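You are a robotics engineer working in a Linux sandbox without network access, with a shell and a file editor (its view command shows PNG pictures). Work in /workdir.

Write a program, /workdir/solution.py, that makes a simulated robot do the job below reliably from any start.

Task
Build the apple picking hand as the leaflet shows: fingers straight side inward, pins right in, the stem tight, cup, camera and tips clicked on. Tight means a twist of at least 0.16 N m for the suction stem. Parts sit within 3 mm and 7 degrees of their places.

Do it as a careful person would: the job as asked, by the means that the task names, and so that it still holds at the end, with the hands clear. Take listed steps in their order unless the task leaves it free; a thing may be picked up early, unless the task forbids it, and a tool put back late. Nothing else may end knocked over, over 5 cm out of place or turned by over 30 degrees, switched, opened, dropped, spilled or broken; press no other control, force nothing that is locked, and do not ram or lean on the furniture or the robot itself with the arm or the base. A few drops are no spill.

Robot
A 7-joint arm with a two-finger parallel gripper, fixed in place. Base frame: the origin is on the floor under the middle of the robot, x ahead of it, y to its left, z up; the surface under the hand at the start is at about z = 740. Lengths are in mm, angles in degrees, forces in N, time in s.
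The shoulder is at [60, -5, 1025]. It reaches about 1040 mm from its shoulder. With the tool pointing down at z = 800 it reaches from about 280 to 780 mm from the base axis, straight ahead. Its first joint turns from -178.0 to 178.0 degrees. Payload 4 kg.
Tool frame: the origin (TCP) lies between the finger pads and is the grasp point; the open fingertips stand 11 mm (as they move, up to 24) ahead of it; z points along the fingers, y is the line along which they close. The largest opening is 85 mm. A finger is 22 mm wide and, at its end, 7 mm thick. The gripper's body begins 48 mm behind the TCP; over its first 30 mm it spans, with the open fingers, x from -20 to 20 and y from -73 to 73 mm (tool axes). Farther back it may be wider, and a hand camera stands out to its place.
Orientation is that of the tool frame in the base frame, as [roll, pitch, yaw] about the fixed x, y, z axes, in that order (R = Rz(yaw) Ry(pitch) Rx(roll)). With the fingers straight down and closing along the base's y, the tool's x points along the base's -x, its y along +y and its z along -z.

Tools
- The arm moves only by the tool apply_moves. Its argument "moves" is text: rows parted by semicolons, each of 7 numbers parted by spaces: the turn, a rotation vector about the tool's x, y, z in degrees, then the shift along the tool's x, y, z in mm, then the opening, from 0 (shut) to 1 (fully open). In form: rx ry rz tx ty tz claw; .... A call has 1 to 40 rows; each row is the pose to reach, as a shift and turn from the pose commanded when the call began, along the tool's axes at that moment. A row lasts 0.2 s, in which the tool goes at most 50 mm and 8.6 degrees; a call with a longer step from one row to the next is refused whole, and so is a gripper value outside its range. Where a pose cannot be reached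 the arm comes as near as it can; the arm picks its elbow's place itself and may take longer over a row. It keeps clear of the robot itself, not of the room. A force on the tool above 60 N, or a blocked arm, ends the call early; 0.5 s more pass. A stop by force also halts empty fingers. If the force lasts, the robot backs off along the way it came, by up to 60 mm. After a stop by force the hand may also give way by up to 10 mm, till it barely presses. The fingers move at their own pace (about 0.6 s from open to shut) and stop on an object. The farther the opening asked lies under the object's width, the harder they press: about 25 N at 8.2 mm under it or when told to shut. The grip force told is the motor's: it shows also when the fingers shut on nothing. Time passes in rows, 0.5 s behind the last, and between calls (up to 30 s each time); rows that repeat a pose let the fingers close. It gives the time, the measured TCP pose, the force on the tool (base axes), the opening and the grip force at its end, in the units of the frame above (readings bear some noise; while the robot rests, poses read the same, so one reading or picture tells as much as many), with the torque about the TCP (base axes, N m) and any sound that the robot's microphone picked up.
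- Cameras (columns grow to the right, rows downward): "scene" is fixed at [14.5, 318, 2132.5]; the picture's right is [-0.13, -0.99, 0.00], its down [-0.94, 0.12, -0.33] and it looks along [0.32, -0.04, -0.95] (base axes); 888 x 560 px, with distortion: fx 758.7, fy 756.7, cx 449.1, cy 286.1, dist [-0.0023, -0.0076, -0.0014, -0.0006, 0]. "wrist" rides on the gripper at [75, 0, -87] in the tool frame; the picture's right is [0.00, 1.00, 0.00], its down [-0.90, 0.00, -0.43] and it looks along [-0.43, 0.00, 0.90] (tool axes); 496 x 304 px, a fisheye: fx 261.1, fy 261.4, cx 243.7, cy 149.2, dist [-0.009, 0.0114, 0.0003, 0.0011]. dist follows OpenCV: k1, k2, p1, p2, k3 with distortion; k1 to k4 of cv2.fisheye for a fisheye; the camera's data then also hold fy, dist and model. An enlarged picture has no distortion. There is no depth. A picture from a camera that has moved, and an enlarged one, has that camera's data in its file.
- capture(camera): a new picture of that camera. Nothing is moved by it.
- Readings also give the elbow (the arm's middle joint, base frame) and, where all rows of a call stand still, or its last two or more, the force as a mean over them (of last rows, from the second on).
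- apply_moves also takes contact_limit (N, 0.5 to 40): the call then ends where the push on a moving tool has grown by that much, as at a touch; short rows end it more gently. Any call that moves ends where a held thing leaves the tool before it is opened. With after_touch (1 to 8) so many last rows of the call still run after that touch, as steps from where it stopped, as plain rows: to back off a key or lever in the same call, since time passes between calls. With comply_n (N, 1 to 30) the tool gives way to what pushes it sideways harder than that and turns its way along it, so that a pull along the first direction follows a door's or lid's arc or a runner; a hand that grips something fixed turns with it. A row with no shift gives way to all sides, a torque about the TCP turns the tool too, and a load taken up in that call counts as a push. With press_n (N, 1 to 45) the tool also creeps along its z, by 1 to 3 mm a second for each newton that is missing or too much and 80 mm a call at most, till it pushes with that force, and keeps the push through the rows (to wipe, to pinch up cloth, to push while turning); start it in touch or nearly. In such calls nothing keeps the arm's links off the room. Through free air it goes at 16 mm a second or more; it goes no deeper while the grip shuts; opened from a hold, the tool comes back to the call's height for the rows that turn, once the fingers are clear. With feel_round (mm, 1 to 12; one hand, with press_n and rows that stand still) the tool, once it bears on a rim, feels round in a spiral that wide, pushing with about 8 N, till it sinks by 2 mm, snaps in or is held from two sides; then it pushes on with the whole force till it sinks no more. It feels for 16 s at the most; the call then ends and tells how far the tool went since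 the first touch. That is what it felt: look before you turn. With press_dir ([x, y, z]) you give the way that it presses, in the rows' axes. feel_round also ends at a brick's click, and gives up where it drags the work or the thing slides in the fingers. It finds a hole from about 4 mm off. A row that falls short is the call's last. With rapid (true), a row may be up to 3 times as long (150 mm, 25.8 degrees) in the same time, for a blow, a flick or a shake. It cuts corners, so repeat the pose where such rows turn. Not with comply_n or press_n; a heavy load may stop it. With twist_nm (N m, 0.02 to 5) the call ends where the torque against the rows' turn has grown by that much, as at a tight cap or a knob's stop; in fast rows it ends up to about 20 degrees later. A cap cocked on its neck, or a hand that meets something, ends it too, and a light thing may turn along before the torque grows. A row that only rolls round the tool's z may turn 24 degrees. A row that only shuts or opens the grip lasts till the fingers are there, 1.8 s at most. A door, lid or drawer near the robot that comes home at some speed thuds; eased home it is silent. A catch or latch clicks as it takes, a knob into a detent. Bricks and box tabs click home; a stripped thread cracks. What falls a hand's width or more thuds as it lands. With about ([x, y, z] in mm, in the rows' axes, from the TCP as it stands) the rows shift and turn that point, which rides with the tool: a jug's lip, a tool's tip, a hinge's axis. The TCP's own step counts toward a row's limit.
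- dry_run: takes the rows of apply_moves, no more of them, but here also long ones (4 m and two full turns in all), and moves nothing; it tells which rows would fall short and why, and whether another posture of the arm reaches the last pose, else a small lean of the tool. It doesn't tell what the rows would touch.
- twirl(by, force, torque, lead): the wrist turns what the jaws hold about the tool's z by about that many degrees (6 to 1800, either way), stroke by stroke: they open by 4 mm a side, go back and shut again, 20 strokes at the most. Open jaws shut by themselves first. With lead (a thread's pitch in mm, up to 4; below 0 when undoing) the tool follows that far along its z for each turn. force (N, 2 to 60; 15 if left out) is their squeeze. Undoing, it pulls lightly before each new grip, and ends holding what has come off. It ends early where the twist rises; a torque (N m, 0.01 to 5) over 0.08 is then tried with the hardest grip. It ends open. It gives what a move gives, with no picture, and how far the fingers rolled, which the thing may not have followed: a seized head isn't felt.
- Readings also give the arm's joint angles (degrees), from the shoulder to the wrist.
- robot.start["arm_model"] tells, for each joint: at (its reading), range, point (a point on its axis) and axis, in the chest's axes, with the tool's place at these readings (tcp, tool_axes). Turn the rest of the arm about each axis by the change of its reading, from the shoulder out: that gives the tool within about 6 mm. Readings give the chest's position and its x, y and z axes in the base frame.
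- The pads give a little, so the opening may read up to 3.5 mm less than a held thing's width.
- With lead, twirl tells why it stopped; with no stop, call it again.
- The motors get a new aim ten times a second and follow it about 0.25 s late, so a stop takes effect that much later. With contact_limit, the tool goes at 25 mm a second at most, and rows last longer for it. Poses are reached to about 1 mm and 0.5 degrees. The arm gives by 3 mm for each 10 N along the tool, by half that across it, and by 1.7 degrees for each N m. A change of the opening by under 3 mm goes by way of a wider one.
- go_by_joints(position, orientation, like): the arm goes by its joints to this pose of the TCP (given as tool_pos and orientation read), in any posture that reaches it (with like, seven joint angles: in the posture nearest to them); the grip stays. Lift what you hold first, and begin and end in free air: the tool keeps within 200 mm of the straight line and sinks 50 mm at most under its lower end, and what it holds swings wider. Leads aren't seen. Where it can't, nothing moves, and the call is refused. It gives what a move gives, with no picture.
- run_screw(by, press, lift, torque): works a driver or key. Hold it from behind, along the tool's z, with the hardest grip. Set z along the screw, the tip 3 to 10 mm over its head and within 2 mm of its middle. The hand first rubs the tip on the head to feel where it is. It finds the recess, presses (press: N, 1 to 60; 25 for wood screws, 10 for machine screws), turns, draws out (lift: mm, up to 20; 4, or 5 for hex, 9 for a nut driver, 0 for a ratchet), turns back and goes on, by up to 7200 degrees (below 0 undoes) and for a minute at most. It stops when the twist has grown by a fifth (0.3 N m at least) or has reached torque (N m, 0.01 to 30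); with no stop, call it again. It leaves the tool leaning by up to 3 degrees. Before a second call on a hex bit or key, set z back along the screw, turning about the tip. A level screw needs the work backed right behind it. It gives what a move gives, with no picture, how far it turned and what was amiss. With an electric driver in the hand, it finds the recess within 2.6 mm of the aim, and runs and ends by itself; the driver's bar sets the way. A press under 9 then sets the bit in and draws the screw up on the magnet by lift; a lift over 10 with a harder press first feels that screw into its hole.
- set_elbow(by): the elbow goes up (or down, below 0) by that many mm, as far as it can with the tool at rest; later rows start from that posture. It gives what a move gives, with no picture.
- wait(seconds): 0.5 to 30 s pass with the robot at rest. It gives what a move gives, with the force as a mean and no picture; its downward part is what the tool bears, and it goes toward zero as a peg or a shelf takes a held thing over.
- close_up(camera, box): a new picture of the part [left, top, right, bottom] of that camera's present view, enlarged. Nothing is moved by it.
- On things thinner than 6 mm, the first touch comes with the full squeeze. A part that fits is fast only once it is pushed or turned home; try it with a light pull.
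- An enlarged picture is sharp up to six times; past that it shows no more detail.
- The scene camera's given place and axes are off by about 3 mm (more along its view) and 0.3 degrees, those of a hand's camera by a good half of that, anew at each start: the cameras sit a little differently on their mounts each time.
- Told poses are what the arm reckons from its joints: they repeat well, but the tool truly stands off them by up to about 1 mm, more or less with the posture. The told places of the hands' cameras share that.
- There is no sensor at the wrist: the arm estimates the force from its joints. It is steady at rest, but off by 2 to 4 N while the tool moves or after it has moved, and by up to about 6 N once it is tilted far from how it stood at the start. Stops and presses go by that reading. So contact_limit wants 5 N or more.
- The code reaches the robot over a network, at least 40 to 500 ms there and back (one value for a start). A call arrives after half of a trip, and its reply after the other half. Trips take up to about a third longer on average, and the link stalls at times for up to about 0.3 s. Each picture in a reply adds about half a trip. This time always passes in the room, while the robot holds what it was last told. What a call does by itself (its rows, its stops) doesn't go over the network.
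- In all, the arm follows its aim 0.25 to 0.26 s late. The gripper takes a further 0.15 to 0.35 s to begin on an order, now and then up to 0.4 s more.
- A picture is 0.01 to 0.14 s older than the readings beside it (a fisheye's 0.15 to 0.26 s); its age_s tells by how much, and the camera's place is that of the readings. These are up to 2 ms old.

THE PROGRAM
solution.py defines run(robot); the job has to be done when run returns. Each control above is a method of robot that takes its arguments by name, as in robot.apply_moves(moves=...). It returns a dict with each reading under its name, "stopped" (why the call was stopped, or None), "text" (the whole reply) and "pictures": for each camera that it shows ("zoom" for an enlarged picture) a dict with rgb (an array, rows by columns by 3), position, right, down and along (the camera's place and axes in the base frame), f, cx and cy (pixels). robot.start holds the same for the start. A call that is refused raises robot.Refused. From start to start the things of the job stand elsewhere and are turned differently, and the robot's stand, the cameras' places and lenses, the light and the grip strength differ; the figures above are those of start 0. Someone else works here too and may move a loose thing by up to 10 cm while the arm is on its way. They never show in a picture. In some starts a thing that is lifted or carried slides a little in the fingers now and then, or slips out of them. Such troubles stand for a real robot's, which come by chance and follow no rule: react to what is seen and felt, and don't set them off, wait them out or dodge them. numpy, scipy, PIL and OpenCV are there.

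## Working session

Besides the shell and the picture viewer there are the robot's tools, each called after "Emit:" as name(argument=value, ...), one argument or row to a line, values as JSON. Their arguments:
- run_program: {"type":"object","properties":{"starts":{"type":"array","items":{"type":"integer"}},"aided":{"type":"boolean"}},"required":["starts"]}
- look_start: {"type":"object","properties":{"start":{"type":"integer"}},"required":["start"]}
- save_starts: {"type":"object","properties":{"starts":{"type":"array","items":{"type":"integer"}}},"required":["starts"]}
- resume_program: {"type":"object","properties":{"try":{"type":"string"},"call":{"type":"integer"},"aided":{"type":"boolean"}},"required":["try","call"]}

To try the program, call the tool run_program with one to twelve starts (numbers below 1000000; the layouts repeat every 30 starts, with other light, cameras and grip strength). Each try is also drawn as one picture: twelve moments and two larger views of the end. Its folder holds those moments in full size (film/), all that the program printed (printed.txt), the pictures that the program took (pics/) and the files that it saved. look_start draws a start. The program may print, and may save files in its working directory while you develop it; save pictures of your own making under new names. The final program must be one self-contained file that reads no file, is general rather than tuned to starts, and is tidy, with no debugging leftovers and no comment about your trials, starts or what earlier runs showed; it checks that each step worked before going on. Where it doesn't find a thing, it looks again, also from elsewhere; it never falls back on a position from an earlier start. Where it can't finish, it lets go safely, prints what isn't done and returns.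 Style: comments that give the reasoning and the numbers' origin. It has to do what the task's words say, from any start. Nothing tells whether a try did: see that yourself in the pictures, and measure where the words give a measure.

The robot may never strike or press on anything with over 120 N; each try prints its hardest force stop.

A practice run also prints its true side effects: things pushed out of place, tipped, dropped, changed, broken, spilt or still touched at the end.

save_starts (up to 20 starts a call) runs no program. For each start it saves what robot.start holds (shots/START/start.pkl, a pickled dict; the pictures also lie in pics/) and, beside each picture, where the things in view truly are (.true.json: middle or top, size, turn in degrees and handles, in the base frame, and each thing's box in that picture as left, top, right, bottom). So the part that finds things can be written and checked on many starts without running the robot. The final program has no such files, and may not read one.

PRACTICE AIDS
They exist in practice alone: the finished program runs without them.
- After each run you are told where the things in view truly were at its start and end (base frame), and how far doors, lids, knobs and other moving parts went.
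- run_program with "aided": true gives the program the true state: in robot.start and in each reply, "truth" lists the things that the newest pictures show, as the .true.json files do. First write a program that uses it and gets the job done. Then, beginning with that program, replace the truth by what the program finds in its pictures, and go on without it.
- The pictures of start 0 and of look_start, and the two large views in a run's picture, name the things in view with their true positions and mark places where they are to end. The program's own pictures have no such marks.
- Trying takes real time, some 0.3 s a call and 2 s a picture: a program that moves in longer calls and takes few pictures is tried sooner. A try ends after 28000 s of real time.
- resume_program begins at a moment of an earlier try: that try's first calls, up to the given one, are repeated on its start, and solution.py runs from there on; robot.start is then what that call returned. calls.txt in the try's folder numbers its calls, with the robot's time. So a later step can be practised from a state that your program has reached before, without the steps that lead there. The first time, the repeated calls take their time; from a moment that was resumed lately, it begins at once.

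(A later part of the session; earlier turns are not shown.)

View /workdir/pics/m.png

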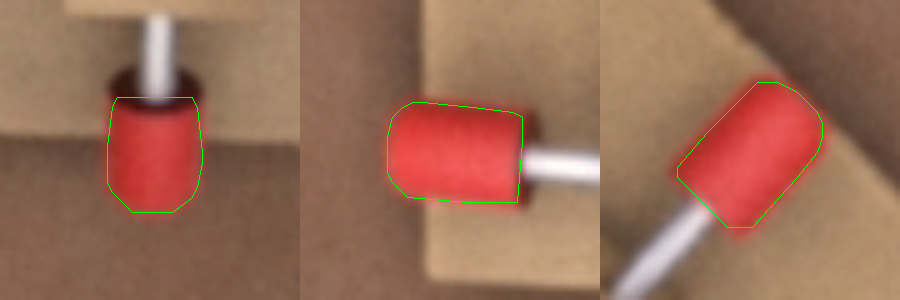

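```bash
cd /workdir/dev; ls; wc -l src/*.py; cat t26.py; cat build.sh
```

```text
base.py
build.sh
cal0.pkl
col.py
crop.py
dimfit.py
e1.py
e2.py
e3.py
e4.py
e5.py
e6.py
e7.py
e8.py
ed.py
f1.py
f2.py
f3.py
final_028.py
geom_old.py
lg.sh
lib.py
mont.py
rect.py
replay.py
show.py
src
src_016
src_018
src_023
src_025
src_027
stats.py
t.py
t10.py
t11.py
t12.py
t13.py
t14.py
t15.py
t16.py
t17.py
t18.py
t19.py
t20.py
t21.py
t22.py
t23.py
t24.py
t25.py
t26.py
t27.py
t5.py
t6.py
t7.py
t8.py
t9.py
tail.py
tc.py
tf.py
tg.py
th.py
tn.py
tp.py
ts.py
tt.py
worst.py
x_drop.py
x_pin.py
x_pin2.py
   229 src/10_geom.py
   173 src/20_models.py
   315 src/30_vision.py
   348 src/40_world.py
   249 src/50_arm.py
   313 src/60_plan.py
   619 src/70_task.py
  2246 total
from t25 import *
import t25,sys,builtins; print=builtins.print; g=t25.g
def trace(fr,ev,arg):
    if fr.f_code.co_name!='find_tumbled': return None
    def loc(fr,ev,arg):
        if ev=='return':
            L=fr.f_locals; print('patches',[[int(cv2.contourArea(b)) for b in v] for v in L['patches'].values()],'meet',[(m[0].round(),len(m[1])) for m in L['meetings']])
            for p in sorted(map(L['rated'],L['found']),key=lambda p:-p.score)[:5]: print('  %.2f'%p.score,L['possible'](p),p.middle.round(),p.pose[:3,2].round(2),bool(p.host),[round(float(v.edges(p,L['others']).share_seen),1) for v in L['views']],[round(float(v.match(p,L['others'])),2) for v in L['views']])
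        return loc
    return loc
def go(b,vs,K,spot,tag):
    for v in vs: b.world.update(v)
    sys.settrace(trace); p=b.world.find_tumbled(vs,K,spot); sys.settrace(None)
    import os,glob
    for n,f in enumerate(sorted(glob.glob('v*_tum?.jpg'))): os.rename(f,'/tmp/%s%d.jpg'%(tag,n))
    return p
b,r=state('029_start22',PIN,1); w=b.world; w.loose(PIN)[0].doubt(); spot=w.loose(PIN)[0].middle
go(b,views(b,r,'028_start22',(269,271,276)),PIN,spot,'a')
b,r=state('029_start23',FINGER,3); w=b.world; w.things.remove(min(w.loose(FINGER),key=lambda p:p.middle[1]))
p=go(b,views(b,r,'028_start23',(138,140,145)),FINGER,np.array([765,-300,760.]),'b')
if p: print(b.planner.plan(p) is not None); print(open('log.txt').read().split('\n')[-2][:200])
#!/bin/bash
cd /workdir/dev
if [ "$1" = final ]; then cat src/*.py > ../solution.py; else cat src/*.py tail.py $1 > ../solution.py; fi
python3 -c "import ast;ast.parse(open('../solution.py').read())" && wc -l ../solution.py
```

```bash
cd /workdir/dev; cat src/40_world.py
```

```text
# --------------------------------------------------------------------------------------
# What stands where. Every picture checks all the things that it shows and adds new ones,
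# so parts that were moved or dropped are found just as they were at first.
# --------------------------------------------------------------------------------------
class Thing(Body):
    """Something on the table. host is the rack or the palm that it sits in, seat its place on the palm."""

    def __init__(self, kind, pose, height, host=None):
        super().__init__(kind.shape, pose)
        self.kind, self.host, self.seat = kind, host, None
        self.height = height        # of its origin over the table; one picture can't tell it well
        self.up = pose[2, :3]       # in its own frame; each fit sets out from this, lest the errors add up
        self.score, self.scale = 0.0, 0.0       # how well and at how many pixels per mm it was seen
        self.view = None                        # the view that last showed it
        self.tumbled = False                    # whether its pose took several views to find
        self.fast = self.checked = False        # once seated: clicked or screwed tight; seen to be home

    @property
    def upright(self):
        return abs(self.pose[2, 2]) > 0.98

    @property
    def settled(self):
        """Whether its pose is beyond doubt. A leaning part can pass for a flat one with up to 0.75."""
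        return self.tumbled or self.score >= (0.8 if self.host is None else SURE)

    def doubt(self):
        """After the hand has been at a loose part, it has to be found anew."""
        if self.seat is None:
            self.score, self.tumbled = LIKELY, False


class World:
    def __init__(self):
        self.things, self.table = [], TABLE_Z
        self.vacated = []       # spots of the table where parts have stood
        self.anchor = None      # the palm's pose as it was first measured closely

    def one(self, kind):
        return next((thing for thing in self.things if thing.kind is kind), None)

    @property
    def palm(self):
        return self.one(PALM)

    def loose(self, kind):
        return [thing for thing in self.things if thing.kind is kind and thing.seat is None]

    def seated(self, seat):
        return next((thing for thing in self.things if thing.seat is seat), None)

    def free_seats(self, kind):
        return [seat for seat in kind.seats if self.seated(seat) is None]

    def missing(self, kind):
        return sum(thing.kind is kind and thing.score >= SURE for thing in self.things) < len(kind.seats)

    def besides(self, thing):
        return [other for other in self.things if other is not thing]

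    def solid(self):
        """The things that are surely there, and so may be counted on to hide others."""
        return [thing for thing in self.things if thing.score >= SURE or thing.kind not in PARTS]

    def refine(self, view, thing, others, reach=10, yaws=(0,)):
        """A copy of the thing, fitted to the picture within reach of where it is taken to be."""
        kind, scale = thing.kind, view.scale(thing.middle)
        pose = turn_about(thing.middle, turn_onto(thing.pose[:3, :3] @ thing.up, Z)) @ thing.pose
        pose[2, 3] = self.table + thing.height
        others = others + [Body(kind.content.shape, pose @ slot) for slot in kind.slots]
        pose = view.sweep(kind.shape, [turn_about(thing.middle, Z * yaw) @ pose for yaw in yaws],
                          grid(reach, 1.5 / scale), others, kind.colour)
        # Seen end on, a tilt is hard to tell from a shift, so the fit is also tried without one.
        steady = thing.upright if thing.host is None else kind is PIN
        fits = []
        for tilt_play in (0.1,) if steady else (0.1, 1.5):
            found = Thing(kind, pose, thing.height, thing.host)
            found.pose = view.fit(found, others, (3, 3, 0.3, tilt_play, tilt_play, 4))
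            found.score = view.match(found, others, kind.colour if kind in PARTS else None)
            found.view, found.scale = view, scale
            fits.append(found)
        return fits[-1] if fits[-1].score > fits[0].score + 0.05 else fits[0]

    def track(self, view, thing):
        """Bring a thing's pose up to date. False if the view would show it but doesn't."""
        others = [other for other in self.solid() if other is not thing]
        if view.edges(thing, others).share_seen < 0.5:
            return True
        found = self.refine(view, thing, others, yaws=(0,) if thing.kind.round and thing.upright else (0, -3, 3))
        if thing.kind is FINGER and thing.host is not None:
            # While its bulge is hidden it looks alike either way round, so every view weighs both ways.
            reverse = self.refine(view, Thing(FINGER, found.pose @ HALF_TURN, thing.height, thing.host), others, 4)
            found = reverse if reverse.score > found.score + 0.05 else found
        closer = found.scale > 0.6 * thing.scale
        if found.score < (SURE if thing.kind in PARTS and closer and not thing.tumbled else LIKELY):
            # In its rack it may merely be hidden by one of its like that has fallen against it.
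            middle = place(thing.pose, thing.shape.painted_corners.mean(axis=0))
            return thing.host is not None and view.read(view.masks[thing.kind.colour], view.project(middle))
        moved = apart(found.pose, thing.pose)[0] > 5
        if (closer and not thing.tumbled) or (found.score >= SURE and (closer or moved)):
            thing.pose, thing.score, thing.scale = found.pose, found.score, found.scale
        thing.view = view
        return True

    def anchor_palm(self, pose):
        """The palm is screwed down: where it seems to have shifted, the frame has, and all else with it."""
        offset = shift((pose - self.palm.pose)[:3, 3])
        for thing in self.things:
            thing.pose = offset @ thing.pose
        self.palm.pose = self.anchor = pose
        self.table = pose[2, 3] - DISC_HEIGHT

    def sight_palm(self, view):
        """Put the palm, with what is on it, where this view has it. False if the view doesn't show it well.

        The arm's error differs from posture to posture, so each step needs its own sighting.
        All of them set out from the anchor, lest their errors add up.
        """
        palm, others = Body(PALM.shape, self.anchor), self.besides(self.palm)
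        start = view.sweep(palm.shape, [palm.pose], grid(5, 1.5 / view.scale(palm.middle)), others)
        palm.pose = view.fit(palm, others, (3, 3, 0.15, 0.01, 0.01, 1), start=start)
        if view.edges(palm, others).share_seen < 0.15 or view.match(palm, others) < 0.45:
            return False
        change = palm.pose @ inverse(self.palm.pose)
        for thing in self.things:
            if thing.kind is PALM or thing.seat is not None:
                thing.pose = change @ thing.pose
        return True

    def find_fixture(self, view, kind, patches):
        """The palm by its disc, the holder by its socket, or a rack by the parts in it."""
        if kind.content:
            looks = [stocked(kind, numbers)
                     for count in (3, 2, 1) for numbers in itertools.combinations(range(3), count)]
        else:
            looks = [(kind.shape, kind.shape.solids[kind is HOLDER])]
        height = DISC_HEIGHT * (kind is PALM)
        others = [thing for thing in self.things if thing.kind not in (kind, kind.content) and thing.score >= SURE]
        best = None
        for blob, (shape, corners) in itertools.product(patches, looks):
            upright = shift(Z * (self.table + height))
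            if max(view.lay_on(blob, corners, turn(Z * yaw) @ upright)[0] for yaw in range(0, 180, 20)) < 0.3:
                continue
            laid = [view.lay_on(blob, corners, turn(Z * yaw) @ upright) for yaw in range(0, 360, 3)]
            most = max(overlap for overlap, _ in laid)
            poses = [pose for overlap, pose in laid if overlap > 0.75 * most]
            scale = view.scale(poses[0][:3, 3])
            body = Body(shape, view.sweep(shape, poses, grid(9, 2 / scale), []))
            body.pose = view.fit(body, others, (3, 3, 0.3, 0.05, 0.05, 4))
            score = view.match(body, others)
            if (score > (best.score if best else 0.5) and view.edges(body, others).share_seen > 0.6
                    and (kind is PALM or not body.touches(self.palm, -3))):
                best = Thing(kind, body.pose, height)
                best.score, best.scale = score, scale
                if score > 0.7 and not kind.content:        # a rack that is one slot off does as well
                    break
        return best

    def find_palm(self, view):
        patches = blobs(view.masks[PALM.colour] & ~view.cover(view.screens), bridge=3)
        return self.find_fixture(view, PALM, [blob for blob in patches if self.at_hand(view, blob)])

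    def at_hand(self, view, blob):
        """Whether a blob lies ahead of the robot and within its reach, unlike things on other tables."""
        arm = view.cast(centroid(blob), self.table) - SHOULDER
        return arm[0] > 0 and 200 < np.hypot(*arm[:2]) < 980

    def find_leaflet(self, view):
        """It stands behind the palm and faces the robot; its edges tell just where."""
        ground = shift(-DISC_HEIGHT * Z) @ self.palm.pose @ shift(170 * X)
        step = 2.5 / view.scale(ground[:3, 3])
        offsets = grid(300, step)
        offsets = offsets[np.abs(offsets[:, 0]) < 90] @ ground[:3, :3].T
        pose = view.sweep(LEAFLET.shape, [ground @ turn(Z * yaw) for yaw in range(-16, 17, 2)],
                          offsets, [], LEAFLET.colour)
        return self.refine(view, Thing(LEAFLET, pose, 0.0), [], yaws=np.arange(-2, 2.1, 0.5))

    def find_part(self, view, kind, blob):
        """The likeliest way in which a part of this kind, in a rack or on the table, makes this blob."""
        corners, others = kind.shape.painted_corners, self.solid()
        found = [self.refine(view, Thing(kind, rack.pose @ slot, slot[2, 3], rack), others, reach=4)
                 for rack in self.things if rack.kind.content is kind
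                 for slot in rack.kind.slots if view.overlap(blob, place(rack.pose @ slot, corners)) > 0.12]
        found = [part for part in found
                 if not any(other.kind is kind and apart(other.pose, part.pose)[0] < 15 for other in others)]
        for rest in kind.rests:
            if max((part.score for part in found), default=0) > (0.7 if found and found[0].host else 0.95):
                break
            alike = kind.round and abs(rest[2, 2]) > 0.98
            laid = [view.lay_on(blob, corners, shift(Z * self.table) @ turn(Z * yaw) @ rest)
                    for yaw in range(0, 360, 360 if alike else 6)]
            # A blob's shape leaves in doubt which end is which, so each quarter turn gets its chance.
            for quarter in range(0, len(laid), 15):
                overlap, pose = max(laid[quarter:quarter + 15], key=lambda pair: pair[0])
                if overlap > 0.3:
                    found.append(self.refine(view, Thing(kind, pose, rest[2, 3]), others, reach=6,
                                             yaws=(0,) if alike else (0, -4, 4, -10, 10)))
        found = [part for part in found
                 if part.host is not None or not any(part.touches(other, -2) for other in others)]
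        # Where the picture is too coarse to tell, a part most likely stands as it was put out.
        return max(found, key=lambda part: part.score + 0.12 * (part.pose[2, 2] > 0.98) / part.scale, default=None)

    def find_tumbled(self, views, kind, spot):
        """A part near spot that lies anyhow, on or against other things, from views of several sides."""
        guesses = [part for part in self.loose(kind)
                   if np.linalg.norm((part.middle - spot)[:2]) < (15 if part.settled else 60)]
        self.things = [thing for thing in self.things if thing not in guesses]
        others = self.solid()

        def rated(part):
            weights = [view.edges(part, others).share_seen + 1e-6 for view in views]
            part.score = np.average([max(view.match(part, others, colour) for colour in {kind.colour, kind.hue})
                                     for view in views], weights=weights) * min(1, sum(weights))
            return part

        def lodged(pose, socket):
            """A pin lies level, so it stays put with as little as its point in; the farther out, the more it hangs."""
            out = np.clip((inverse(socket) @ pose)[2, 3], 0, PIN.depth - 3 if kind is PIN else 0)
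            return any(np.less(apart(socket @ shift(out * Z) @ twin, pose), (3 + out / 8, 10 + out / 2)).all()
                       for twin in kind.twins)

        def fitted(pose, play):
            for _ in range(2):
                pose = views[0].fit(Body(kind.shape, pose), others, np.repeat(play, 3), also=views[1:])
            part = Thing(kind, pose, pose[2, 3] - self.table)
            for seat in self.free_seats(kind):
                if lodged(pose, self.palm.pose @ seat):
                    part.host, part.seat = self.palm, seat
            for rack in others:
                if rack.kind.content is kind and any(lodged(pose, rack.pose @ slot) for slot in rack.kind.slots):
                    part.host = rack
            return part

        def possible(part):
            """It must bear on something. One of its ends may stick in a socket, but not its middle."""
            lowest = part.heights.min() - self.table
            borne = lowest < 4 or any(part.touches(other, 3) for other in others)
            sunk = lowest < -3 or any(other.shape.distance(place(inverse(other.pose), [part.middle]), 3) < 1
                                      for other in others)
            return part.seat is not None or (borne and not sunk)

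        def candidates(view, colour):
            known = [thing for thing in others if thing.kind is kind or colour == 'pale']
            largest = (2 * kind.shape.radius * view.scale(spot + 80 * Z)) ** 2
            return [blob for blob in self.patches(view, colour, known) if cv2.contourArea(blob) < largest][:8]

        patches = {view: [blob for colour in {kind.colour, kind.hue} for blob in candidates(view, colour)]
                   for view in views}
        meetings = [(point, pairs) for point, pairs in triangulate(patches, self.table + np.arange(4, 170, 2))
                    if np.linalg.norm((point - spot)[:2]) < 90]
        found = [fitted(pose, (3, 15)) for point, pairs in meetings[:4]
                 for pose in poses_by_outline(kind, point, pairs)]
        # It may also have fallen straight into a seat, where little of it shows.
        found += [fitted(self.palm.pose @ seat, (0.5, 0.7)) for seat in self.free_seats(kind)]
        # A free fit always does a little better than one that keeps to the table.
        best = max(map(rated, guesses + list(filter(possible, found))),
                   key=lambda part: part.score + 0.08 * (part in guesses), default=None)
        if best is None or best.score < 0.5:        # in three views at once, that is as good as SURE in one
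            return None
        best.tumbled, best.score = True, max(best.score, SURE)
        best.view, best.scale = views[-1], views[-1].scale(best.middle)
        self.things.append(best)
        return best

    def patches(self, view, colour, known, bridge=5):
        """Blobs of a colour on the table that neither the robot, the leaflet nor these things account for."""
        robot, leaflet = view.cover(view.screens, grow=5), view.cover([self.one(LEAFLET)], grow=5)
        found = blobs(view.masks[colour] & ~robot & ~view.cover(known) & ~(leaflet & (colour in NEUTRAL)), bridge)
        # A part that leans on the leaflet reaches beyond it, unlike the parts that are printed there.
        found = [blob for blob in found if not view.read(leaflet, blob).all()]
        ground = found and view.masks['brown'] | robot | leaflet | view.cover(self.things)

        def on_table(blob):
            """With table all round, unlike a leaf on the floor."""
            middle = centroid(blob)
            around = middle + ring(np.linalg.norm(blob - middle, axis=1).max() + 5, 0)[:, :2]
            return self.at_hand(view, blob) and view.read(ground, around).mean() > 0.7

        return list(filter(on_table, found))

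    def unexplained(self, view, colour, wanted, but=()):
        """Any thing may account for a neutral colour, but only its like shares a part's hue."""
        known = [thing for thing in self.things if thing not in but and (colour in NEUTRAL or thing.kind is wanted)]
        return self.patches(view, colour, known)

    def hints(self, view, kind):
        """Spots where the view shows at least 30 square mm of a part's colour, but no part for sure."""
        doubtful = [part for part in self.loose(kind) if part.score < SURE]
        spots = [(view.cast(centroid(blob), self.table + 20), cv2.contourArea(blob))
                 for blob in self.unexplained(view, kind.colour, kind, doubtful)[:3]]
        return [spot for spot, area in spots if area > 30 * view.scale(spot) ** 2]

    def add_parts(self, view, kind):
        """Parts that overlap in the picture make one blob, which gives them up one by one."""
        for _ in self.free_seats(kind):
            count = len(self.things)
            for blob in self.unexplained(view, kind.colour, kind)[:6]:
                part = self.find_part(view, kind, blob)
                if part is not None and part.score > LIKELY:
                    self.things.append(part)
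            if len(self.things) == count:
                break

    def add_fixture(self, view, kind, lost):
        """Find a rack or the holder that is unknown or lost.

        A rack that is taken to stand too far along still matches fairly well. So it is also
        looked for anew whenever one of its sort of parts seems to lie outside it.
        """
        old, content = self.one(kind), kind.content
        contested = old is not None and not lost
        if contested and not (content and old.view is view and self.patches(
                view, content.colour, [part for part in self.things if part.kind is content and part.host])):
            return
        if content:
            pitch = int(SLOT_OFFSETS[-1] * view.scale(view.cast(view.centre, self.table + 50)))
            patches = self.patches(view, content.colour, list(filter(None, map(self.seated, content.seats))), pitch)
        else:
            patches = self.unexplained(view, 'grey', kind, [old])
        found = self.find_fixture(view, kind, patches)
        others = [thing for thing in self.solid() if thing.kind not in (kind, content)]
        if lost and content and not found:      # an empty rack has no colour to go by
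            found = self.refine(view, old, others, reach=35, yaws=range(-24, 25, 3))
            found = found if found.score >= SURE else None
        elif found and contested:
            old_score, new_score = (self.refine(view, rack, others, reach=3).score for rack in (old, found))
            found = found if new_score > old_score + 0.04 and apart(old.pose, found.pose)[0] > 8 else None
        if found:
            # Whatever was taken to be in the old one, or where the new one stands, is found anew.
            self.things = [thing for thing in self.besides(old) if not (old and thing.host is old)
                           and not (thing.kind in PARTS and thing.touches(found, -2))] + [found]

    def update(self, view):
        """Check the known things against the view, then account for the colours that are left over."""
        doubtful = [thing for thing in self.things if thing.kind in PARTS and thing.seat is None
                    and thing.score < SURE and view.frames(view.project(thing.middle))]
        self.things = [thing for thing in self.things if thing not in doubtful]
        gone = [thing for thing in self.things
                if thing.kind not in (PALM, LEAFLET) and thing.seat is None and not self.track(view, thing)]
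        self.things = [thing for thing in self.things if thing not in gone or thing.kind not in PARTS]
        # A rack comes before the parts that it holds, and plain colours before the doubtful ones.
        for kind in (FINGER_RACK, PIN_RACK, FINGER, PIN, CUP, STEM, TIP, HOLDER, CAMERA, FILTER):
            if kind in PARTS:
                self.add_parts(view, kind)
            else:
                self.add_fixture(view, kind, self.one(kind) in gone)
```

```bash
cd /workdir/dev; cat src/70_task.py
```

```text
# --------------------------------------------------------------------------------------
# The job.
# --------------------------------------------------------------------------------------
TOUCH = 7.0         # N: just over the force reading's error in motion
PRESS = 14.0        # N: enough for the clicks; from about 20 N the parts slide between the pads
SHOVE = 25.0        # N: with the shut fingers, for a part that stands proud
HOME = 1.2          # mm: a part this near its seat is in; the task allows 3
ASKEW = 5.0         # degrees: the task allows 7
TIGHT = 0.22        # N m: a good third over the 0.16 that is asked for
PITCH = 1.5         # mm a turn, of the stem's thread


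class Builder:
    def __init__(self, robot):
        self.arm, self.world = Arm(robot), World()
        self.planner = Planner(self.world, self.arm)
        scene = robot.start['pictures']['scene']
        self.whole_scene = View(scene, Arm.camera_pose(scene), [])
        self.scene_error, self.done = np.zeros(3), []
        self.kind = self.grasp = self.goal = None       # of the part in the hand
        self.wary = False       # whether the present part has given trouble, and so may lie anyhow
        self.fumbles = 0        # grasps in a row that came to nothing
        self.rack_home = None   # where the pin rack belongs, while it is slid aside
        self.pin_lifts = collections.deque((-0.3, -0.8, 0.2))       # mm: heights to try in a post's hole

    # ---- getting about and looking ----

    def travel(self, goal):
        arm = self.arm
        load = [Body(self.kind.shape, self.grasp.hold)] if self.grasp else []
        for fell_short in (False, True):
            if fell_short or (arm.wound_up and apart(arm.pose, goal)[0] > 140):
                self.unwind()
            arm.move(self.planner.route(goal, arm.width, load))
            length, angle = apart(arm.pose, goal)
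            if length < 6 and angle < 3:
                return
        raise Trouble('the arm fell short of its goal')

    @contextlib.contextmanager
    def venture(self, opening=None):
        """Work close to things from the present pose. On trouble, open the jaws this far and come back."""
        haven = self.arm.aim
        try:
            yield
        except Trouble:
            if opening and self.arm.opening < opening:
                self.arm.grip(opening)
            self.arm.follow(between(self.arm.aim, haven, 8))
            raise

    def unwind(self):
        """Put the arm's posture right. The hand may swing for that, so it first rises over the leaflet."""
        point = (SHOULDER + 420 * outward(self.arm.pose[:3, 3])) * (1, 1, 0) + Z * (self.world.table + 340)
        above = within_reach(shift(Z * (point[2] - self.arm.pose[2, 3])) @ self.arm.aim)
        self.arm.move(between(self.arm.aim, above, 40))
        with contextlib.suppress(Trouble):      # rows still work in an odd posture, if not everywhere
            self.arm.unwind(point)

    def look(self):
        view = self.arm.hand_view(WIDE)
        self.world.update(view)
        return view

    def hover(self, point, height=170, roll=None):
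        """Go above a point, which the hand camera then has near the middle of its picture."""
        roll = easy_roll(roll_of(self.arm.pose)) if roll is None else roll
        radius = np.clip(np.linalg.norm((point - SHOULDER)[:2]), 290, 800)
        for up in range(height, 420, 25):
            spot = (SHOULDER + radius * outward(point)) * (1, 1, 0) + Z * (self.world.table + up)
            pose = within_reach(upright_tool(spot, roll))
            if self.planner.clear(hand_bodies(pose, FULL_OPENING), self.world.things, 20):
                break
        self.travel(pose)
        if self.arm.opening < 50:
            self.arm.grip(60)

    def scene_view(self, point, half_width):
        whole = self.whole_scene
        half = np.minimum(half_width * whole.scale(point) * whole.size / whole.size[0], whole.size / 2)
        centre = np.clip(whole.project(point), half, whole.size - half)
        view = self.arm.scene_view((*(centre - half), *(centre + half)))
        view.pose = shift(self.scene_error) @ view.pose
        return view

    def lookouts(self, near):
        """Points from above which the hand camera covers the table, the nearest first."""
        points = [SHOULDER + place(turn(Z * np.clip(heading(near - SHOULDER) + bearing, -75, 75)), radius * X)
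                  for radius, bearings in ((450, (-50, 0, 50)), (720, (-45, -15, 15, 45))) for bearing in bearings]
        return sorted(points, key=lambda point: np.linalg.norm((point - self.arm.pose[:3, 3])[:2]))

    def step_aside(self):
        """Draw the arm back to one side and then the other, first away from the scene camera."""
        ahead = self.world.palm.middle - SHOULDER
        away = -1 if np.cross(ahead, self.whole_scene.eye - SHOULDER)[2] > 0 else 1
        for side in (away, -away):
            bearing = np.clip(heading(ahead) + side * 60, -70, 70)      # a mast may stand beside the robot
            with contextlib.suppress(Trouble):
                self.hover(SHOULDER + place(turn(Z * bearing), 300 * X), 320)
            yield

    def overlook(self):
        view = self.scene_view(self.world.palm.middle - 60 * outward(self.world.palm.middle), 640)
        self.world.update(view)
        return view

    def glimpses_of_palm(self):
        """Where the palm seems to be: by the scene camera, and failing that from over the table."""
        yield self.world.find_palm(self.scene_view(self.arm.pose[:3, 3], 2000))
        for point in self.lookouts(self.arm.pose[:3, 3]):
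            with contextlib.suppress(Trouble):
                self.hover(point, 320, roll=0)
            yield self.world.find_palm(self.scene_view(point, 2000))
            yield self.world.find_palm(self.arm.hand_view(WIDE))

    def survey(self):
        """Find the kit from above, then measure the palm closely with the hand camera."""
        world = self.world
        self.unwind()
        for guess in filter(None, self.glimpses_of_palm()):
            world.things, leaflets = [guess], []
            for _ in itertools.chain([None], self.step_aside()):
                leaflets.append(world.find_leaflet(self.scene_view(guess.middle, 900)))
                world.things = world.besides(world.one(LEAFLET)) + [max(leaflets, key=lambda thing: thing.score)]
                self.overlook()
                if world.one(LEAFLET).score > 0.5 and all(map(world.one, (*PARTS, FINGER_RACK, PIN_RACK, HOLDER))):
                    break
            for roll in (None, -90, 90):
                with contextlib.suppress(Trouble):
                    self.hover(guess.middle, 200, roll)
                if not self.arm.calibrate_camera():
                    continue
                view = self.arm.hand_view(WIDE)
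                palm, before = world.find_palm(view), guess.pose
                if palm:
                    world.anchor_palm(view.fit(palm, [], (3, 3, 5, 0.01, 0.01, 2)))
                    guess.score, self.scene_error = palm.score, (guess.pose - before)[:3, 3]
                    world.update(view)
                    return
        raise Trouble('the palm was not found')

    def study(self, kind, spot):
        """Look at a spot from above, and from two more sides unless that settles it. Gives the part there."""
        world, views, first = self.world, [], easy_roll(roll_of(self.arm.pose))
        for roll in [first] + sorted((-115, 0, 115), key=lambda roll: abs(roll - first))[1:]:
            self.hover(spot, roll=roll)
            views.append(self.look())
            seen = [part for part in world.loose(kind) if part.view is views[-1]]
            part = min(seen, key=lambda part: np.linalg.norm(part.middle - spot), default=None)
            if part and (part.settled if self.wary else part.score >= SURE):
                if np.linalg.norm(part.middle - spot) < 40 or not world.missing(kind):
                    return part
        return world.find_tumbled(views, kind, spot)

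    def leads(self, kind):
        """Lists of spots where a missing part may be. Each further list takes a wider search."""
        world = self.world
        yield [part.middle for part in world.loose(kind) if part.score < SURE]
        self.hover(self.arm.pose[:3, 3], 220)
        yield world.hints(self.look(), kind)
        for _ in self.step_aside():
            yield world.hints(self.overlook(), kind)
        for fixture in filter(None, map(world.one, (PALM, FINGER_RACK, PIN_RACK, HOLDER))):
            yield [fixture.middle]
        # From beside the palm the camera sees in under its disc.
        for point in [*place(world.palm.pose, ring(110, 0, sides=4)), *self.lookouts(world.palm.middle)]:
            with contextlib.suppress(Trouble):
                self.hover(point, 220, easy_roll(heading(point - world.palm.middle) - heading(point - SHOULDER)))
            yield world.hints(self.look(), kind)

    def muster(self, kind):
        """Search until all the parts of this kind are known: one that has fallen may lie in the way."""
        studied = []
        for spots in self.leads(kind):
            for spot in spots:
                if self.world.missing(kind) and all(np.linalg.norm((spot - old)[:2]) > 20 for old in studied):
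                    studied.append(spot)
                    self.study(kind, spot)
            if not self.world.missing(kind):
                return

    def locate(self, kind):
        """A part of this kind that is not yet done with, just seen by the hand camera."""
        for _ in range(4):
            self.muster(kind)
            parts = [part for part in self.world.things
                     if part.kind is kind and part.score >= SURE and not part.checked]
            if not parts:
                break
            # Strays go first, then the nearer parts: that leaves room to lean the hand toward the farther ones.
            part = min(parts, key=lambda part: (part.seat is None, part.host is not None,
                                                np.linalg.norm(part.middle - SHOULDER)))
            part = part if part.seat is not None else self.study(kind, part.middle)
            if part:
                return part
        raise Failure(f'no {kind.name} was found')

    # ---- taking a part ----

    def take(self, part):
        arm, kind, plan = self.arm, part.kind, None
        for looks in range(5):
            # Looks from two sides differ by a millimetre, and each might favour a grasp from the other.
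            plan = (looks > 1 and self.planner.revise(plan._replace(part=part))) or self.planner.plan(part)
            if part.host is None and (plan is None or self.fumbles > 1):
                return self.rake(part)
            if plan is None and part.host.kind is PIN_RACK and (slide := self.planner.make_room(part.host)):
                return self.slide_rack(part.host, slide)
            if plan is None:
                raise Trouble(f'the hand has no room to take the {kind.name}')
            part, grasp, visit, self.goal = plan
            ready = visit.tool @ shift(-STAND_OFF * Z)
            length, angle = apart(arm.pose, ready)
            if length < 7 and angle < 5:
                break
            arm.grip(visit.opening)
            self.travel(ready)
            self.look()
            if part not in self.world.things:
                near = [other for other in self.world.loose(kind) if np.linalg.norm(other.middle - part.middle) < 15]
                if not near:
                    raise Trouble(f'the {kind.name} is no longer where it was')
                part = near[0]
        else:
            self.fumbles += 1
            raise Trouble(f'the looks at the {kind.name} do not agree')
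        if arm.opening != visit.opening:
            arm.grip(visit.opening)
        arm.go(ready)
        self.fumbles += 1
        part.doubt()
        with self.venture(visit.opening):
            arm.go(visit.tool, step=5, contact_limit=TOUCH + 2)
            closing, racked = arm.pose, part.host is not None and part.host.kind is PIN_RACK
            if racked:
                self.draw_pin(part, visit)
            self.close_on(kind, grasp)
        # The pads centre the part between them and square it up; along them it stays as it stood.
        slip = (inverse(closing) @ visit.tool)[:3, 3] * (1, 0, 1)
        self.kind, self.grasp, self.fumbles = kind, grasp._replace(hold=shift(slip) @ grasp.hold), 0
        self.world.things.remove(part)
        if part.host is None:
            self.world.vacated.append(part.middle)
        for offset in () if racked else visit.exit:
            arm.go(shift(offset) @ closing, step=6)

    def close_on(self, kind, grasp):
        self.arm.grip(0)
        if not -4 < self.arm.width - grasp.width < 3:       # the pads give by up to 3.5 mm
            raise Trouble(f'the jaws did not close on the {kind.name}')

    def slide_rack(self, rack, plan):
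        """Shift the pin rack. It is eased off the table by a mere millimetre, so a slip does no harm."""
        arm, (post, grasp, visit, goal), before = self.arm, plan, rack.pose
        arm.grip(visit.opening)
        self.travel(visit.tool @ shift(-STAND_OFF * Z))
        self.look()
        if rack not in self.world.things or max(apart(before, rack.pose)) > 4:
            raise Trouble('the pin rack is no longer where it was')
        with self.venture(visit.opening):
            arm.go(rack.pose @ inverse(before) @ visit.tool, step=5, contact_limit=TOUCH + 2)
            self.close_on(POST, grasp)
        closing, self.rack_home = arm.pose, before if self.rack_home is None else self.rack_home
        arm.follow([shift(Z) @ pose @ inverse(grasp.hold) for pose in between(post.pose, goal.pose, 4, 3)],
                   contact_limit=2 * TOUCH)
        for thing in self.world.things:
            if rack in (thing, thing.host):
                thing.pose = shift(-Z) @ arm.pose @ inverse(closing) @ thing.pose
        self.let_go(visit.opening)

    def return_rack(self):
        """Slide the empty pin rack back, or as far back as the hand now gets, and see that it is there."""
        self.hover(self.world.one(PIN_RACK).middle)
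        self.look()
        rack = self.world.one(PIN_RACK)
        goals = [pose for pose in between(self.rack_home, rack.pose, 5) if sum(apart(pose, rack.pose)) > 10]
        plan = next(filter(None, (self.planner.slide(rack, goal) for goal in goals)), None)
        if plan:
            return self.slide_rack(rack, plan)
        if goals:
            print(f'The pin rack stays {apart(self.rack_home, rack.pose)[0]:.0f} mm from where it stood.')
        self.rack_home = None

    def rake(self, part):
        """Draw a part that the jaws can't get round toward the open, with the shut fingers' ends."""
        arm, self.fumbles = self.arm, 0
        part.doubt()
        tool, way = self.planner.rake(part)
        arm.grip(0)
        self.travel(tool @ shift(-STAND_OFF * Z))
< truncated lines 293-332 >
...       taken, pads = Body(kind.shape, tool @ self.grasp.hold), tool @ shift(Z * (fingertip(self.grasp.width) - 8))
        others = [thing for thing in self.world.things if thing.seat is not None]

        def fitted(pose, play, start=None):
            return Body(kind.shape, view.fit(Body(kind.shape, pose), others, play, pads, start, swell=2))

        def merit(body):
            """From 0 to 2. Of two fits that look alike, the one with less slip is the likelier."""
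            length, angle = apart(pads, body.pose @ inverse(taken.pose) @ pads)
            return sum(view.match(body, others, kind.hue, way) for way in (None, tool[:3, 0])) - (length + angle) / 70

        # A freer fit may wander along the line of sight unnoticed, so it bears a handicap.
        part, play = fitted(taken.pose, (0.4, 0.3, 0.3, 0.7, 1.5, 0.7)), (2, 0.3, 3, 1.5, 15, 0.7)
        if view.match(part, others, kind.hue, tool[:3, 0]) < 0.8:
            handicaps = {part: 0}
            for angle, reach in itertools.product(range(-30, 31, 3), (1.6, 14)):
                # A tapered part may lie flat on either pad, which leans it by 2 degrees.
                poses = [pads @ turn((lean, angle, 0)) @ inverse(pads) @ taken.pose for lean in (0, -2, 2)]
                start = view.sweep(kind.shape, poses, grid(reach, 0.8, tool[:3, 0], tool[:3, 2]), others, kind.hue)
                handicaps[fitted(taken.pose, play, start)] = 0.08
                handicaps[fitted(start, play)] = 0.1 if self.wary else 0.28
            part = max(handicaps, key=lambda body: merit(body) - handicaps[body])
        if kind is FINGER:      # from this close, the wrong way round matches worse by 0.2 or more
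            reverse = Body(kind.shape, part.pose @ HALF_TURN)
            if view.match(reverse, others, kind.hue) > view.match(part, others, kind.hue) + 0.1:
                part = reverse
        self.grasp = self.grasp._replace(hold=inverse(tool) @ part.pose)
        return part

    # ---- putting it in ----

    def sight_fingers(self, view):
        """A finger can lean by a degree or two in its socket."""
        for seat in FINGER.seats:
            finger = self.world.seated(seat)
            if finger and len(view.edges(finger, self.world.besides(finger)).points) > 100:
                finger.pose = view.fit(finger, self.world.besides(finger), (0.2, 0.2, 0.1, 0.7, 0.7, 0.7),
                                       finger.pose @ shift(10 * Z), swell=2)

    def line_up(self):
        """Bring the held part before its berth, judging both by the same picture."""
        visit = self.planner.put(self.kind, self.grasp, self.goal)
        back = 60 if self.kind is FINGER else 10        # any lower, and the cup would hide a finger's foot
        for _ in range(4):
            hold, tool = self.grasp.hold, visit.tool
            self.travel(within_reach(shift(visit.exit[-1] + back * unit(visit.exit[-1])) @ tool))
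            self.check_grip()
            view = self.arm.hand_view(WIDE if self.kind is PIN else NEAR)
            view.screens.append(self.sight_held(view))
            self.world.sight_palm(view)
            if self.kind is TIP:
                self.sight_fingers(view)
            visit = self.planner.put(self.kind, self.grasp, self.goal)
            length, angle = apart(tool, visit.tool)
            if length < 8 and angle < 3 and apart(hold, self.grasp.hold)[0] < 1.5:
                break
        self.travel(shift(visit.exit[-1]) @ visit.tool)
        return visit

    def insert(self, visit):
        """Slide the held part into its seat or slot. True if it clicks, or is in by the arm's pose."""
        arm, kind, axis = self.arm, self.kind, unit(visit.exit[0])
        depth = kind.depth if visit.berth.seat is not None else visit.berth.host.kind.depth
        # The stem goes no farther than the start of its thread.
        home = shift(axis * (6 if kind is STEM else 0)) @ visit.tool
        arm.go(shift(axis * (depth + 2)) @ visit.tool, step=4, contact_limit=TOUCH + 2)
        arm.sounds.clear()
        arm.follow(between(arm.aim, home, 2.5), contact_limit=TOUCH)
        self.check_grip()
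        # A part that is held by its very end would spring out under the full force; a shove can follow.
        force = 5 if kind is STEM or visit.berth.seat is None else PRESS if self.grasp.cost < 3 else TOUCH
        off = (arm.press(-axis, force) - home)[:3, 3]
        if off @ axis > 3 and not self.clicked():
            off = (arm.press(-axis, max(force, 9), feel_round=3) - home)[:3, 3]
        # Feeling round, it may also sink down beside its seat.
        return self.clicked() or (off @ axis < 4 and np.linalg.norm(np.cross(off, axis)) < 6)

    def clicked(self):
        return any('snap' in sound or 'click' in sound for sound in self.arm.sounds)

    def let_go(self, opening):
        self.arm.grip(opening)
        self.grasp = None
        self.arm.go(self.arm.aim @ shift(-STAND_OFF * Z), step=12)

    def put(self):
        """Put the held part into a seat, or else down where it can be taken better."""
        arm, kind = self.arm, self.kind
        visit = self.line_up()
        berth = visit.berth
        with self.venture():
            if berth.host is None:
                for offset in reversed(visit.exit[:-1]):
                    arm.go(shift(offset) @ visit.tool, step=6)
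                if arm.follow(between(arm.aim, visit.tool, 3), contact_limit=TOUCH):
                    arm.follow([arm.pose])
            elif not self.insert(visit):
                raise Trouble(f'the {kind.name} did not go in')
        self.let_go(visit.opening)
        part = Thing(kind, berth.pose, berth.pose[2, 3] - self.world.table, berth.host)
        part.seat, part.score = berth.seat, 1.0
        part.fast = berth.seat is not None and kind is not STEM and self.clicked()
        if berth.host is None:      # once let go on the table, it may have tipped or rolled
            part.height -= part.heights.min() - self.world.table
            part.doubt()
        self.world.things.append(part)

    # ---- making sure ----

    def vantages(self, part):
        """Tool poses from which to look at a seated part, each from a new side, the best first.

        A good one shows its outer end, and from enough to the side to tell how far out that is.
        """
        world, here, axis = self.world, self.arm.pose, part.pose[:3, 2]
        end = place(part.pose, ring(4, part.shape.corners[:, 2].max() - 3, sides=8))
        tools = [within_reach(upright_tool(end.mean(axis=0) + 30 * axis + Z * up, roll))
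                 for up in (40, 90, 140) for roll in range(-135, 136, 45)]
        tools = [here] + [tool for tool in tools
                          if self.planner.clear(hand_bodies(tool, self.arm.width), world.things, 10)]

        def eye(tool):
            return (tool @ self.arm.mount)[:3, 3]

        def cost(tool):
            hidden = np.any([other.hides(end, eye(tool), grow=0) for other in world.besides(part)], axis=0)
            return 2 * hidden.mean() + (angle_between(eye(tool) - end[0], axis) < 16) + sum(apart(here, tool)) / 500

        while tools:
            best = min(tools, key=cost)
            yield best
            tools = [tool for tool in tools if np.linalg.norm((eye(tool) - eye(best))[:2]) > 50]

    def inspect(self, part):
        """Measure a part at its seat. Gives how far it stands proud, and how far it leans."""
        kind, others = part.kind, self.world.besides(part)
        aside = 1.5 if kind in (FILTER, TIP) else 0.15      # its play across the seat
        for tool in itertools.islice(self.vantages(part), 3):
            if tool is not self.arm.pose:
                self.travel(tool)
            view = self.arm.hand_view(NEAR)
            self.world.sight_palm(view)
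            home = Body(kind.shape, self.planner.seat_pose(kind, part.seat))
            across, abreast, axis = home.pose[:3, :3].T
            fits = []
            for outs in (np.arange(-1, 2, 0.7), np.arange(2, kind.depth + 1, 0.7)):
                start = view.sweep(kind.shape, [shift(axis * out) @ home.pose for out in outs],
                                   grid(1.6, 0.4, across, abreast), others, kind.hue)
                fits.append(view.fit(home, others, (aside, aside, 5, 1.5, 1.5, 1.5), home.pose, start, swell=2))
            scores = [np.mean([view.match(Body(kind.shape, pose), others, hue) for hue in (None, kind.hue)])
                      for pose in fits]
            if max(scores) > 0.45:
                part.pose = fits[np.argmax(scores)]
                return (part.pose - home.pose)[:3, 3] @ axis, angle_between(part.pose[:3, 2], axis)
        self.world.things.remove(part)
        raise Trouble(f'the {kind.name} is not on its seat')

    def reach_for(self, part, grasps):
        """Bring the hand to its stand-off at a seated part, for the first of these grasps that has room."""
        berth = self.planner.berth_of(part)
        for margin, grasp in itertools.product(MARGINS, grasps):
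            visit = self.planner.visit(part.kind, grasp, self.planner.options(part.kind, grasp, [berth]),
                                       self.world.besides(part), margin)
            if visit:
                self.arm.grip(visit.opening if grasp.width else 0)
                self.travel(visit.tool @ shift(-STAND_OFF * Z))
                self.arm.go(visit.tool, step=5, contact_limit=TOUCH + 2)
                return visit
        raise Trouble(f'the hand has no room at the {part.kind.name}')

    def shove(self, part):
        """Push a part home with the shut fingers: their ends for most, their side for a pin."""
        top, axis, end = part.shape.corners[:, 2].max() + 4, part.pose[:3, 2], fingertip(0)
        if part.kind is PIN:
            holds = [frame(Y, side * X, (-side * (11 + top), 0, end - 7)) for side in (1, -1)]
        else:
            holds = [frame(Y, -Z, (0, 0, end + top))]
        visit = self.reach_for(part, [Grasp(hold, 0, 0) for hold in holds])
        self.arm.follow(between(self.arm.aim, shift(-axis * (part.kind.depth + 4)) @ visit.tool, 2.5),
                        contact_limit=TOUCH)
        self.arm.press(-axis, SHOVE)
        # After so hard a push the aim can lie 10 mm deeper than reckoned.
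        self.arm.go(shift(12 * axis) @ visit.tool, step=6)
        self.arm.go(self.arm.aim @ shift(-STAND_OFF * Z))
        self.arm.grip(40)

    def screw(self, stem, way):
        """Turn the stem down (way 1) until the twist reaches TIGHT, or off again (-1). True if it is tight."""
        arm = self.arm
        seat = self.planner.seat_pose(STEM, stem.seat)
        stem.pose = shift(Z * (stem.pose - seat)[2, 3]) @ seat
        visit = self.reach_for(stem, grasps_of(STEM)[:1])
        arm.grip(0)
        arm.press(-Z, 5)
        for _ in range(2):      # the thread has four turns
            stopped = arm.call('twirl', by=1080 * way, force=15, torque=TIGHT if way > 0 else 2 * TIGHT,
                               lead=PITCH * way)['stopped']
            if stopped:
                break
        arm.aim, arm.opening = arm.pose, arm.width
        self.let_go(visit.opening)
        return way > 0 and bool(stopped) and 'torque' in stopped

    def secure(self, part):
        """Check that a part is home, and see to it if it isn't."""
        kind = part.kind
        for last in (False, False, True):
            proud, lean = self.inspect(part)
            # A picture from above tells a finger's height only to 4 mm; its pin is the better gauge.
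            allowed = 4.5 if kind is FINGER else 2.8 if part.fast or last else HOME
            if (part.fast or kind in (FILTER, FINGER, PIN)) and lean < ASKEW and proud < allowed:
                part.pose, part.checked = part.pose @ shift(-proud * Z), True
                self.wary = self.arm.knocked = False
                return
            if last:
                break
            if kind is STEM:
                part.fast = self.screw(part, 1)
            else:
                with contextlib.suppress(Trouble):
                    self.shove(part)
                    part.fast = kind is not PIN       # at home under twice the force of a click
        if kind is PIN:
            raise Failure(f'a pin sticks {proud:.1f} mm short of home')
        if kind is STEM:
            self.screw(part, -1)
        self.world.things.remove(part)
        raise Trouble(f'the {kind.name} stands {proud:.1f} mm proud and leans by {lean:.0f} degrees')

    def fit_all(self, kind):
        """Fill the seats of this kind, always taking the step that the state of things calls for."""
        misses, troubles = 0, collections.Counter()
        for _ in range(20 + 15 * len(kind.seats)):      # three steps a part if all goes well
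            unchecked = [part for part in self.world.things if part.seat is not None and not part.checked]
            try:
                self.check_grip()
                if self.grasp:
                    self.goal = None if misses > 2 else self.goal       # a new grasp may do better
                    misses += 1
                    self.put()
                elif unchecked:
                    self.secure(unchecked[0])
                elif self.planner.free_seats(kind):
                    part, misses = self.locate(kind), 0
                    if part.seat is None:
                        self.take(part)
                elif self.rack_home is not None:
                    self.return_rack()
                else:
                    return
            except Trouble as trouble:
                troubles[str(trouble)] += 1
                if troubles[str(trouble)] > 8:
                    raise Failure(trouble) from None
                print(f'Trying again, since {trouble}.')
                self.wary = True
        raise Failure(f'the {kind.name} could not be fitted')

    def build(self):
        self.survey()
        for kind in PARTS:
            self.fit_all(kind)
            self.done.append(kind)

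    def withdraw(self):
        """Put down what is still in the hand, and take the hand clear."""
        with contextlib.suppress(Trouble):
            self.check_grip()
            if self.grasp:
                self.goal = None
                self.put()
        with contextlib.suppress(Trouble):
            if self.grasp:      # with no better place, it is set on whatever is under it
                down = shift(Z * (self.world.table + 20 - self.arm.pose[2, 3])) @ self.arm.aim
                self.arm.follow(between(self.arm.aim, down, 5), contact_limit=TOUCH)
                self.let_go(self.grasp.width + 8)
            self.hover(self.arm.pose[:3, 3], 280)


def run(robot):
    builder = Builder(robot)
    try:
        builder.build()
        print('The hand is built.')
    except (Trouble, Failure) as reason:
        left = ', '.join(kind.name for kind in PARTS if kind not in builder.done)
        print(f'Gave up, since {reason}. Not done: {left}.')
    builder.withdraw()
```

```bash
cd /workdir/dev; cat t25.py; cat t27.py; cat ed.py
```

```text
"""views from a run without a recording, on the world of a recorded run of the same start"""
import replay as R, numpy as np, json, cv2, time
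from PIL import Image
g=R.load(); globals().update({k:v for k,v in g.items() if k not in('__name__','R')})
def views(b,r,run,ns,width=60):
    told=inverse(Arm(r).pose)@Arm.camera_pose(r.start['pictures']['wrist']); out=[]
    for n in ns:
        f='/workdir/runs/%s/pics/%03d_zoom'%(run,n); p=json.load(open(f+'.json')); p['rgb']=np.array(Image.open(f+'.png').convert('RGB'))
        if p['position'][2]>1500: out.append(View(p,shift(b.scene_error)@Arm.camera_pose(p),[])); continue
        tool=Arm.camera_pose(p)@inverse(told); out.append(View(p,tool@b.arm.mount,hand_bodies(tool,width)[:1]))
    return out
def state(run,K,n):
    r=R.Replay(run); i=max(j for j in r.zoom if sum(t[0]==K.name and t[4] is None for t in r.recs[j][3]['things'])==n)
    b=R.at(g,r,i); del g['_B'][1:]; return b,r
if __name__=='__main__':
    b,r=state('029_start22',PIN,1); w=b.world; w.loose(PIN)[0].doubt(); spot=w.loose(PIN)[0].middle
    vs=views(b,r,'028_start22',(271,276,278))+views(b,r,'028_start22',(282,),29); v0=views(b,r,'028_start22',(269,))[0]
    for v in (v0,*vs[:2]): w.update(v); print([(round(p.score,2),bool(p.host)) for p in w.loose(PIN)])
    p=w.find_tumbled([v0,*vs[:2]],PIN,spot); rack=w.one(PIN_RACK)
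    def show(): print(p in w.things,p.host is w.one(PIN_RACK),round(p.score,2),(inverse(rack.pose@rack.kind.slots[0])@p.pose)[:3,3],'droop',round(90-angle_between(p.pose[:3,2],-Z)))
    show()
    for v in vs[2:]: w.update(v); show()
    print(b.planner.plan(p).visit.exit)
from t25 import *
import builtins; print=builtins.print
b,r=state('029_start22',PIN,1); w=b.world; pin=w.loose(PIN)[0]; w.things.remove(pin)
vs=views(b,r,'028_start22',(269,271,276)); ims=[]
for v in vs:
    w.update(v); rack=w.one(PIN_RACK); p=w.refine(v,Thing(PIN,rack.pose@PIN_RACK.slots[0]@shift(15*Z),35,rack),w.solid())
    print(rack.pose[:2,3].round(1),p.middle.round(1),round(p.score,2),v.eye.round())
    bl=w.patches(v,'red',[t for t in w.things if t.kind is PIN])[0]; c=centroid(bl).astype(int); im=cv2.resize(v.rgb[c[1]-30:c[1]+30,c[0]-30:c[0]+30],None,fx=5,fy=5)
    cv2.polylines(im,[((bl-c+30.5)*5).astype(np.int32)],True,(0,255,0)); ims.append(im)
cv2.imwrite('/workdir/pics/m.png',np.hstack(ims)[...,::-1])
pa={v:w.patches(v,'red',[t for t in w.things if t.kind is PIN]) for v in vs}; pt,pairs=triangulate(pa,w.table+np.arange(4,170,2))[0]
for p in poses_by_outline(PIN,pt,pairs)[:8]: print(place(p,34*Z).round(1),p[:3,2].round(2))
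def sub(f,*pairs):
    f='/workdir/dev/src/'+[x for x in __import__('os').listdir('/workdir/dev/src') if x.startswith(str(f))][0]; s=open(f).read()
    for p in pairs:
        if len(p)==2:
            assert s.count(p[0])==1,(s.count(p[0]),p[0]); s=s.replace(*p)
        else:
            assert s.count(p[0])==1,(s.count(p[0]),p[0]); a=s.index(p[0]); b=s.index(p[1],a) if p[1] else len(s); s=s[:a]+p[2]+s[b:]
    open(f,'w').write(s)
```

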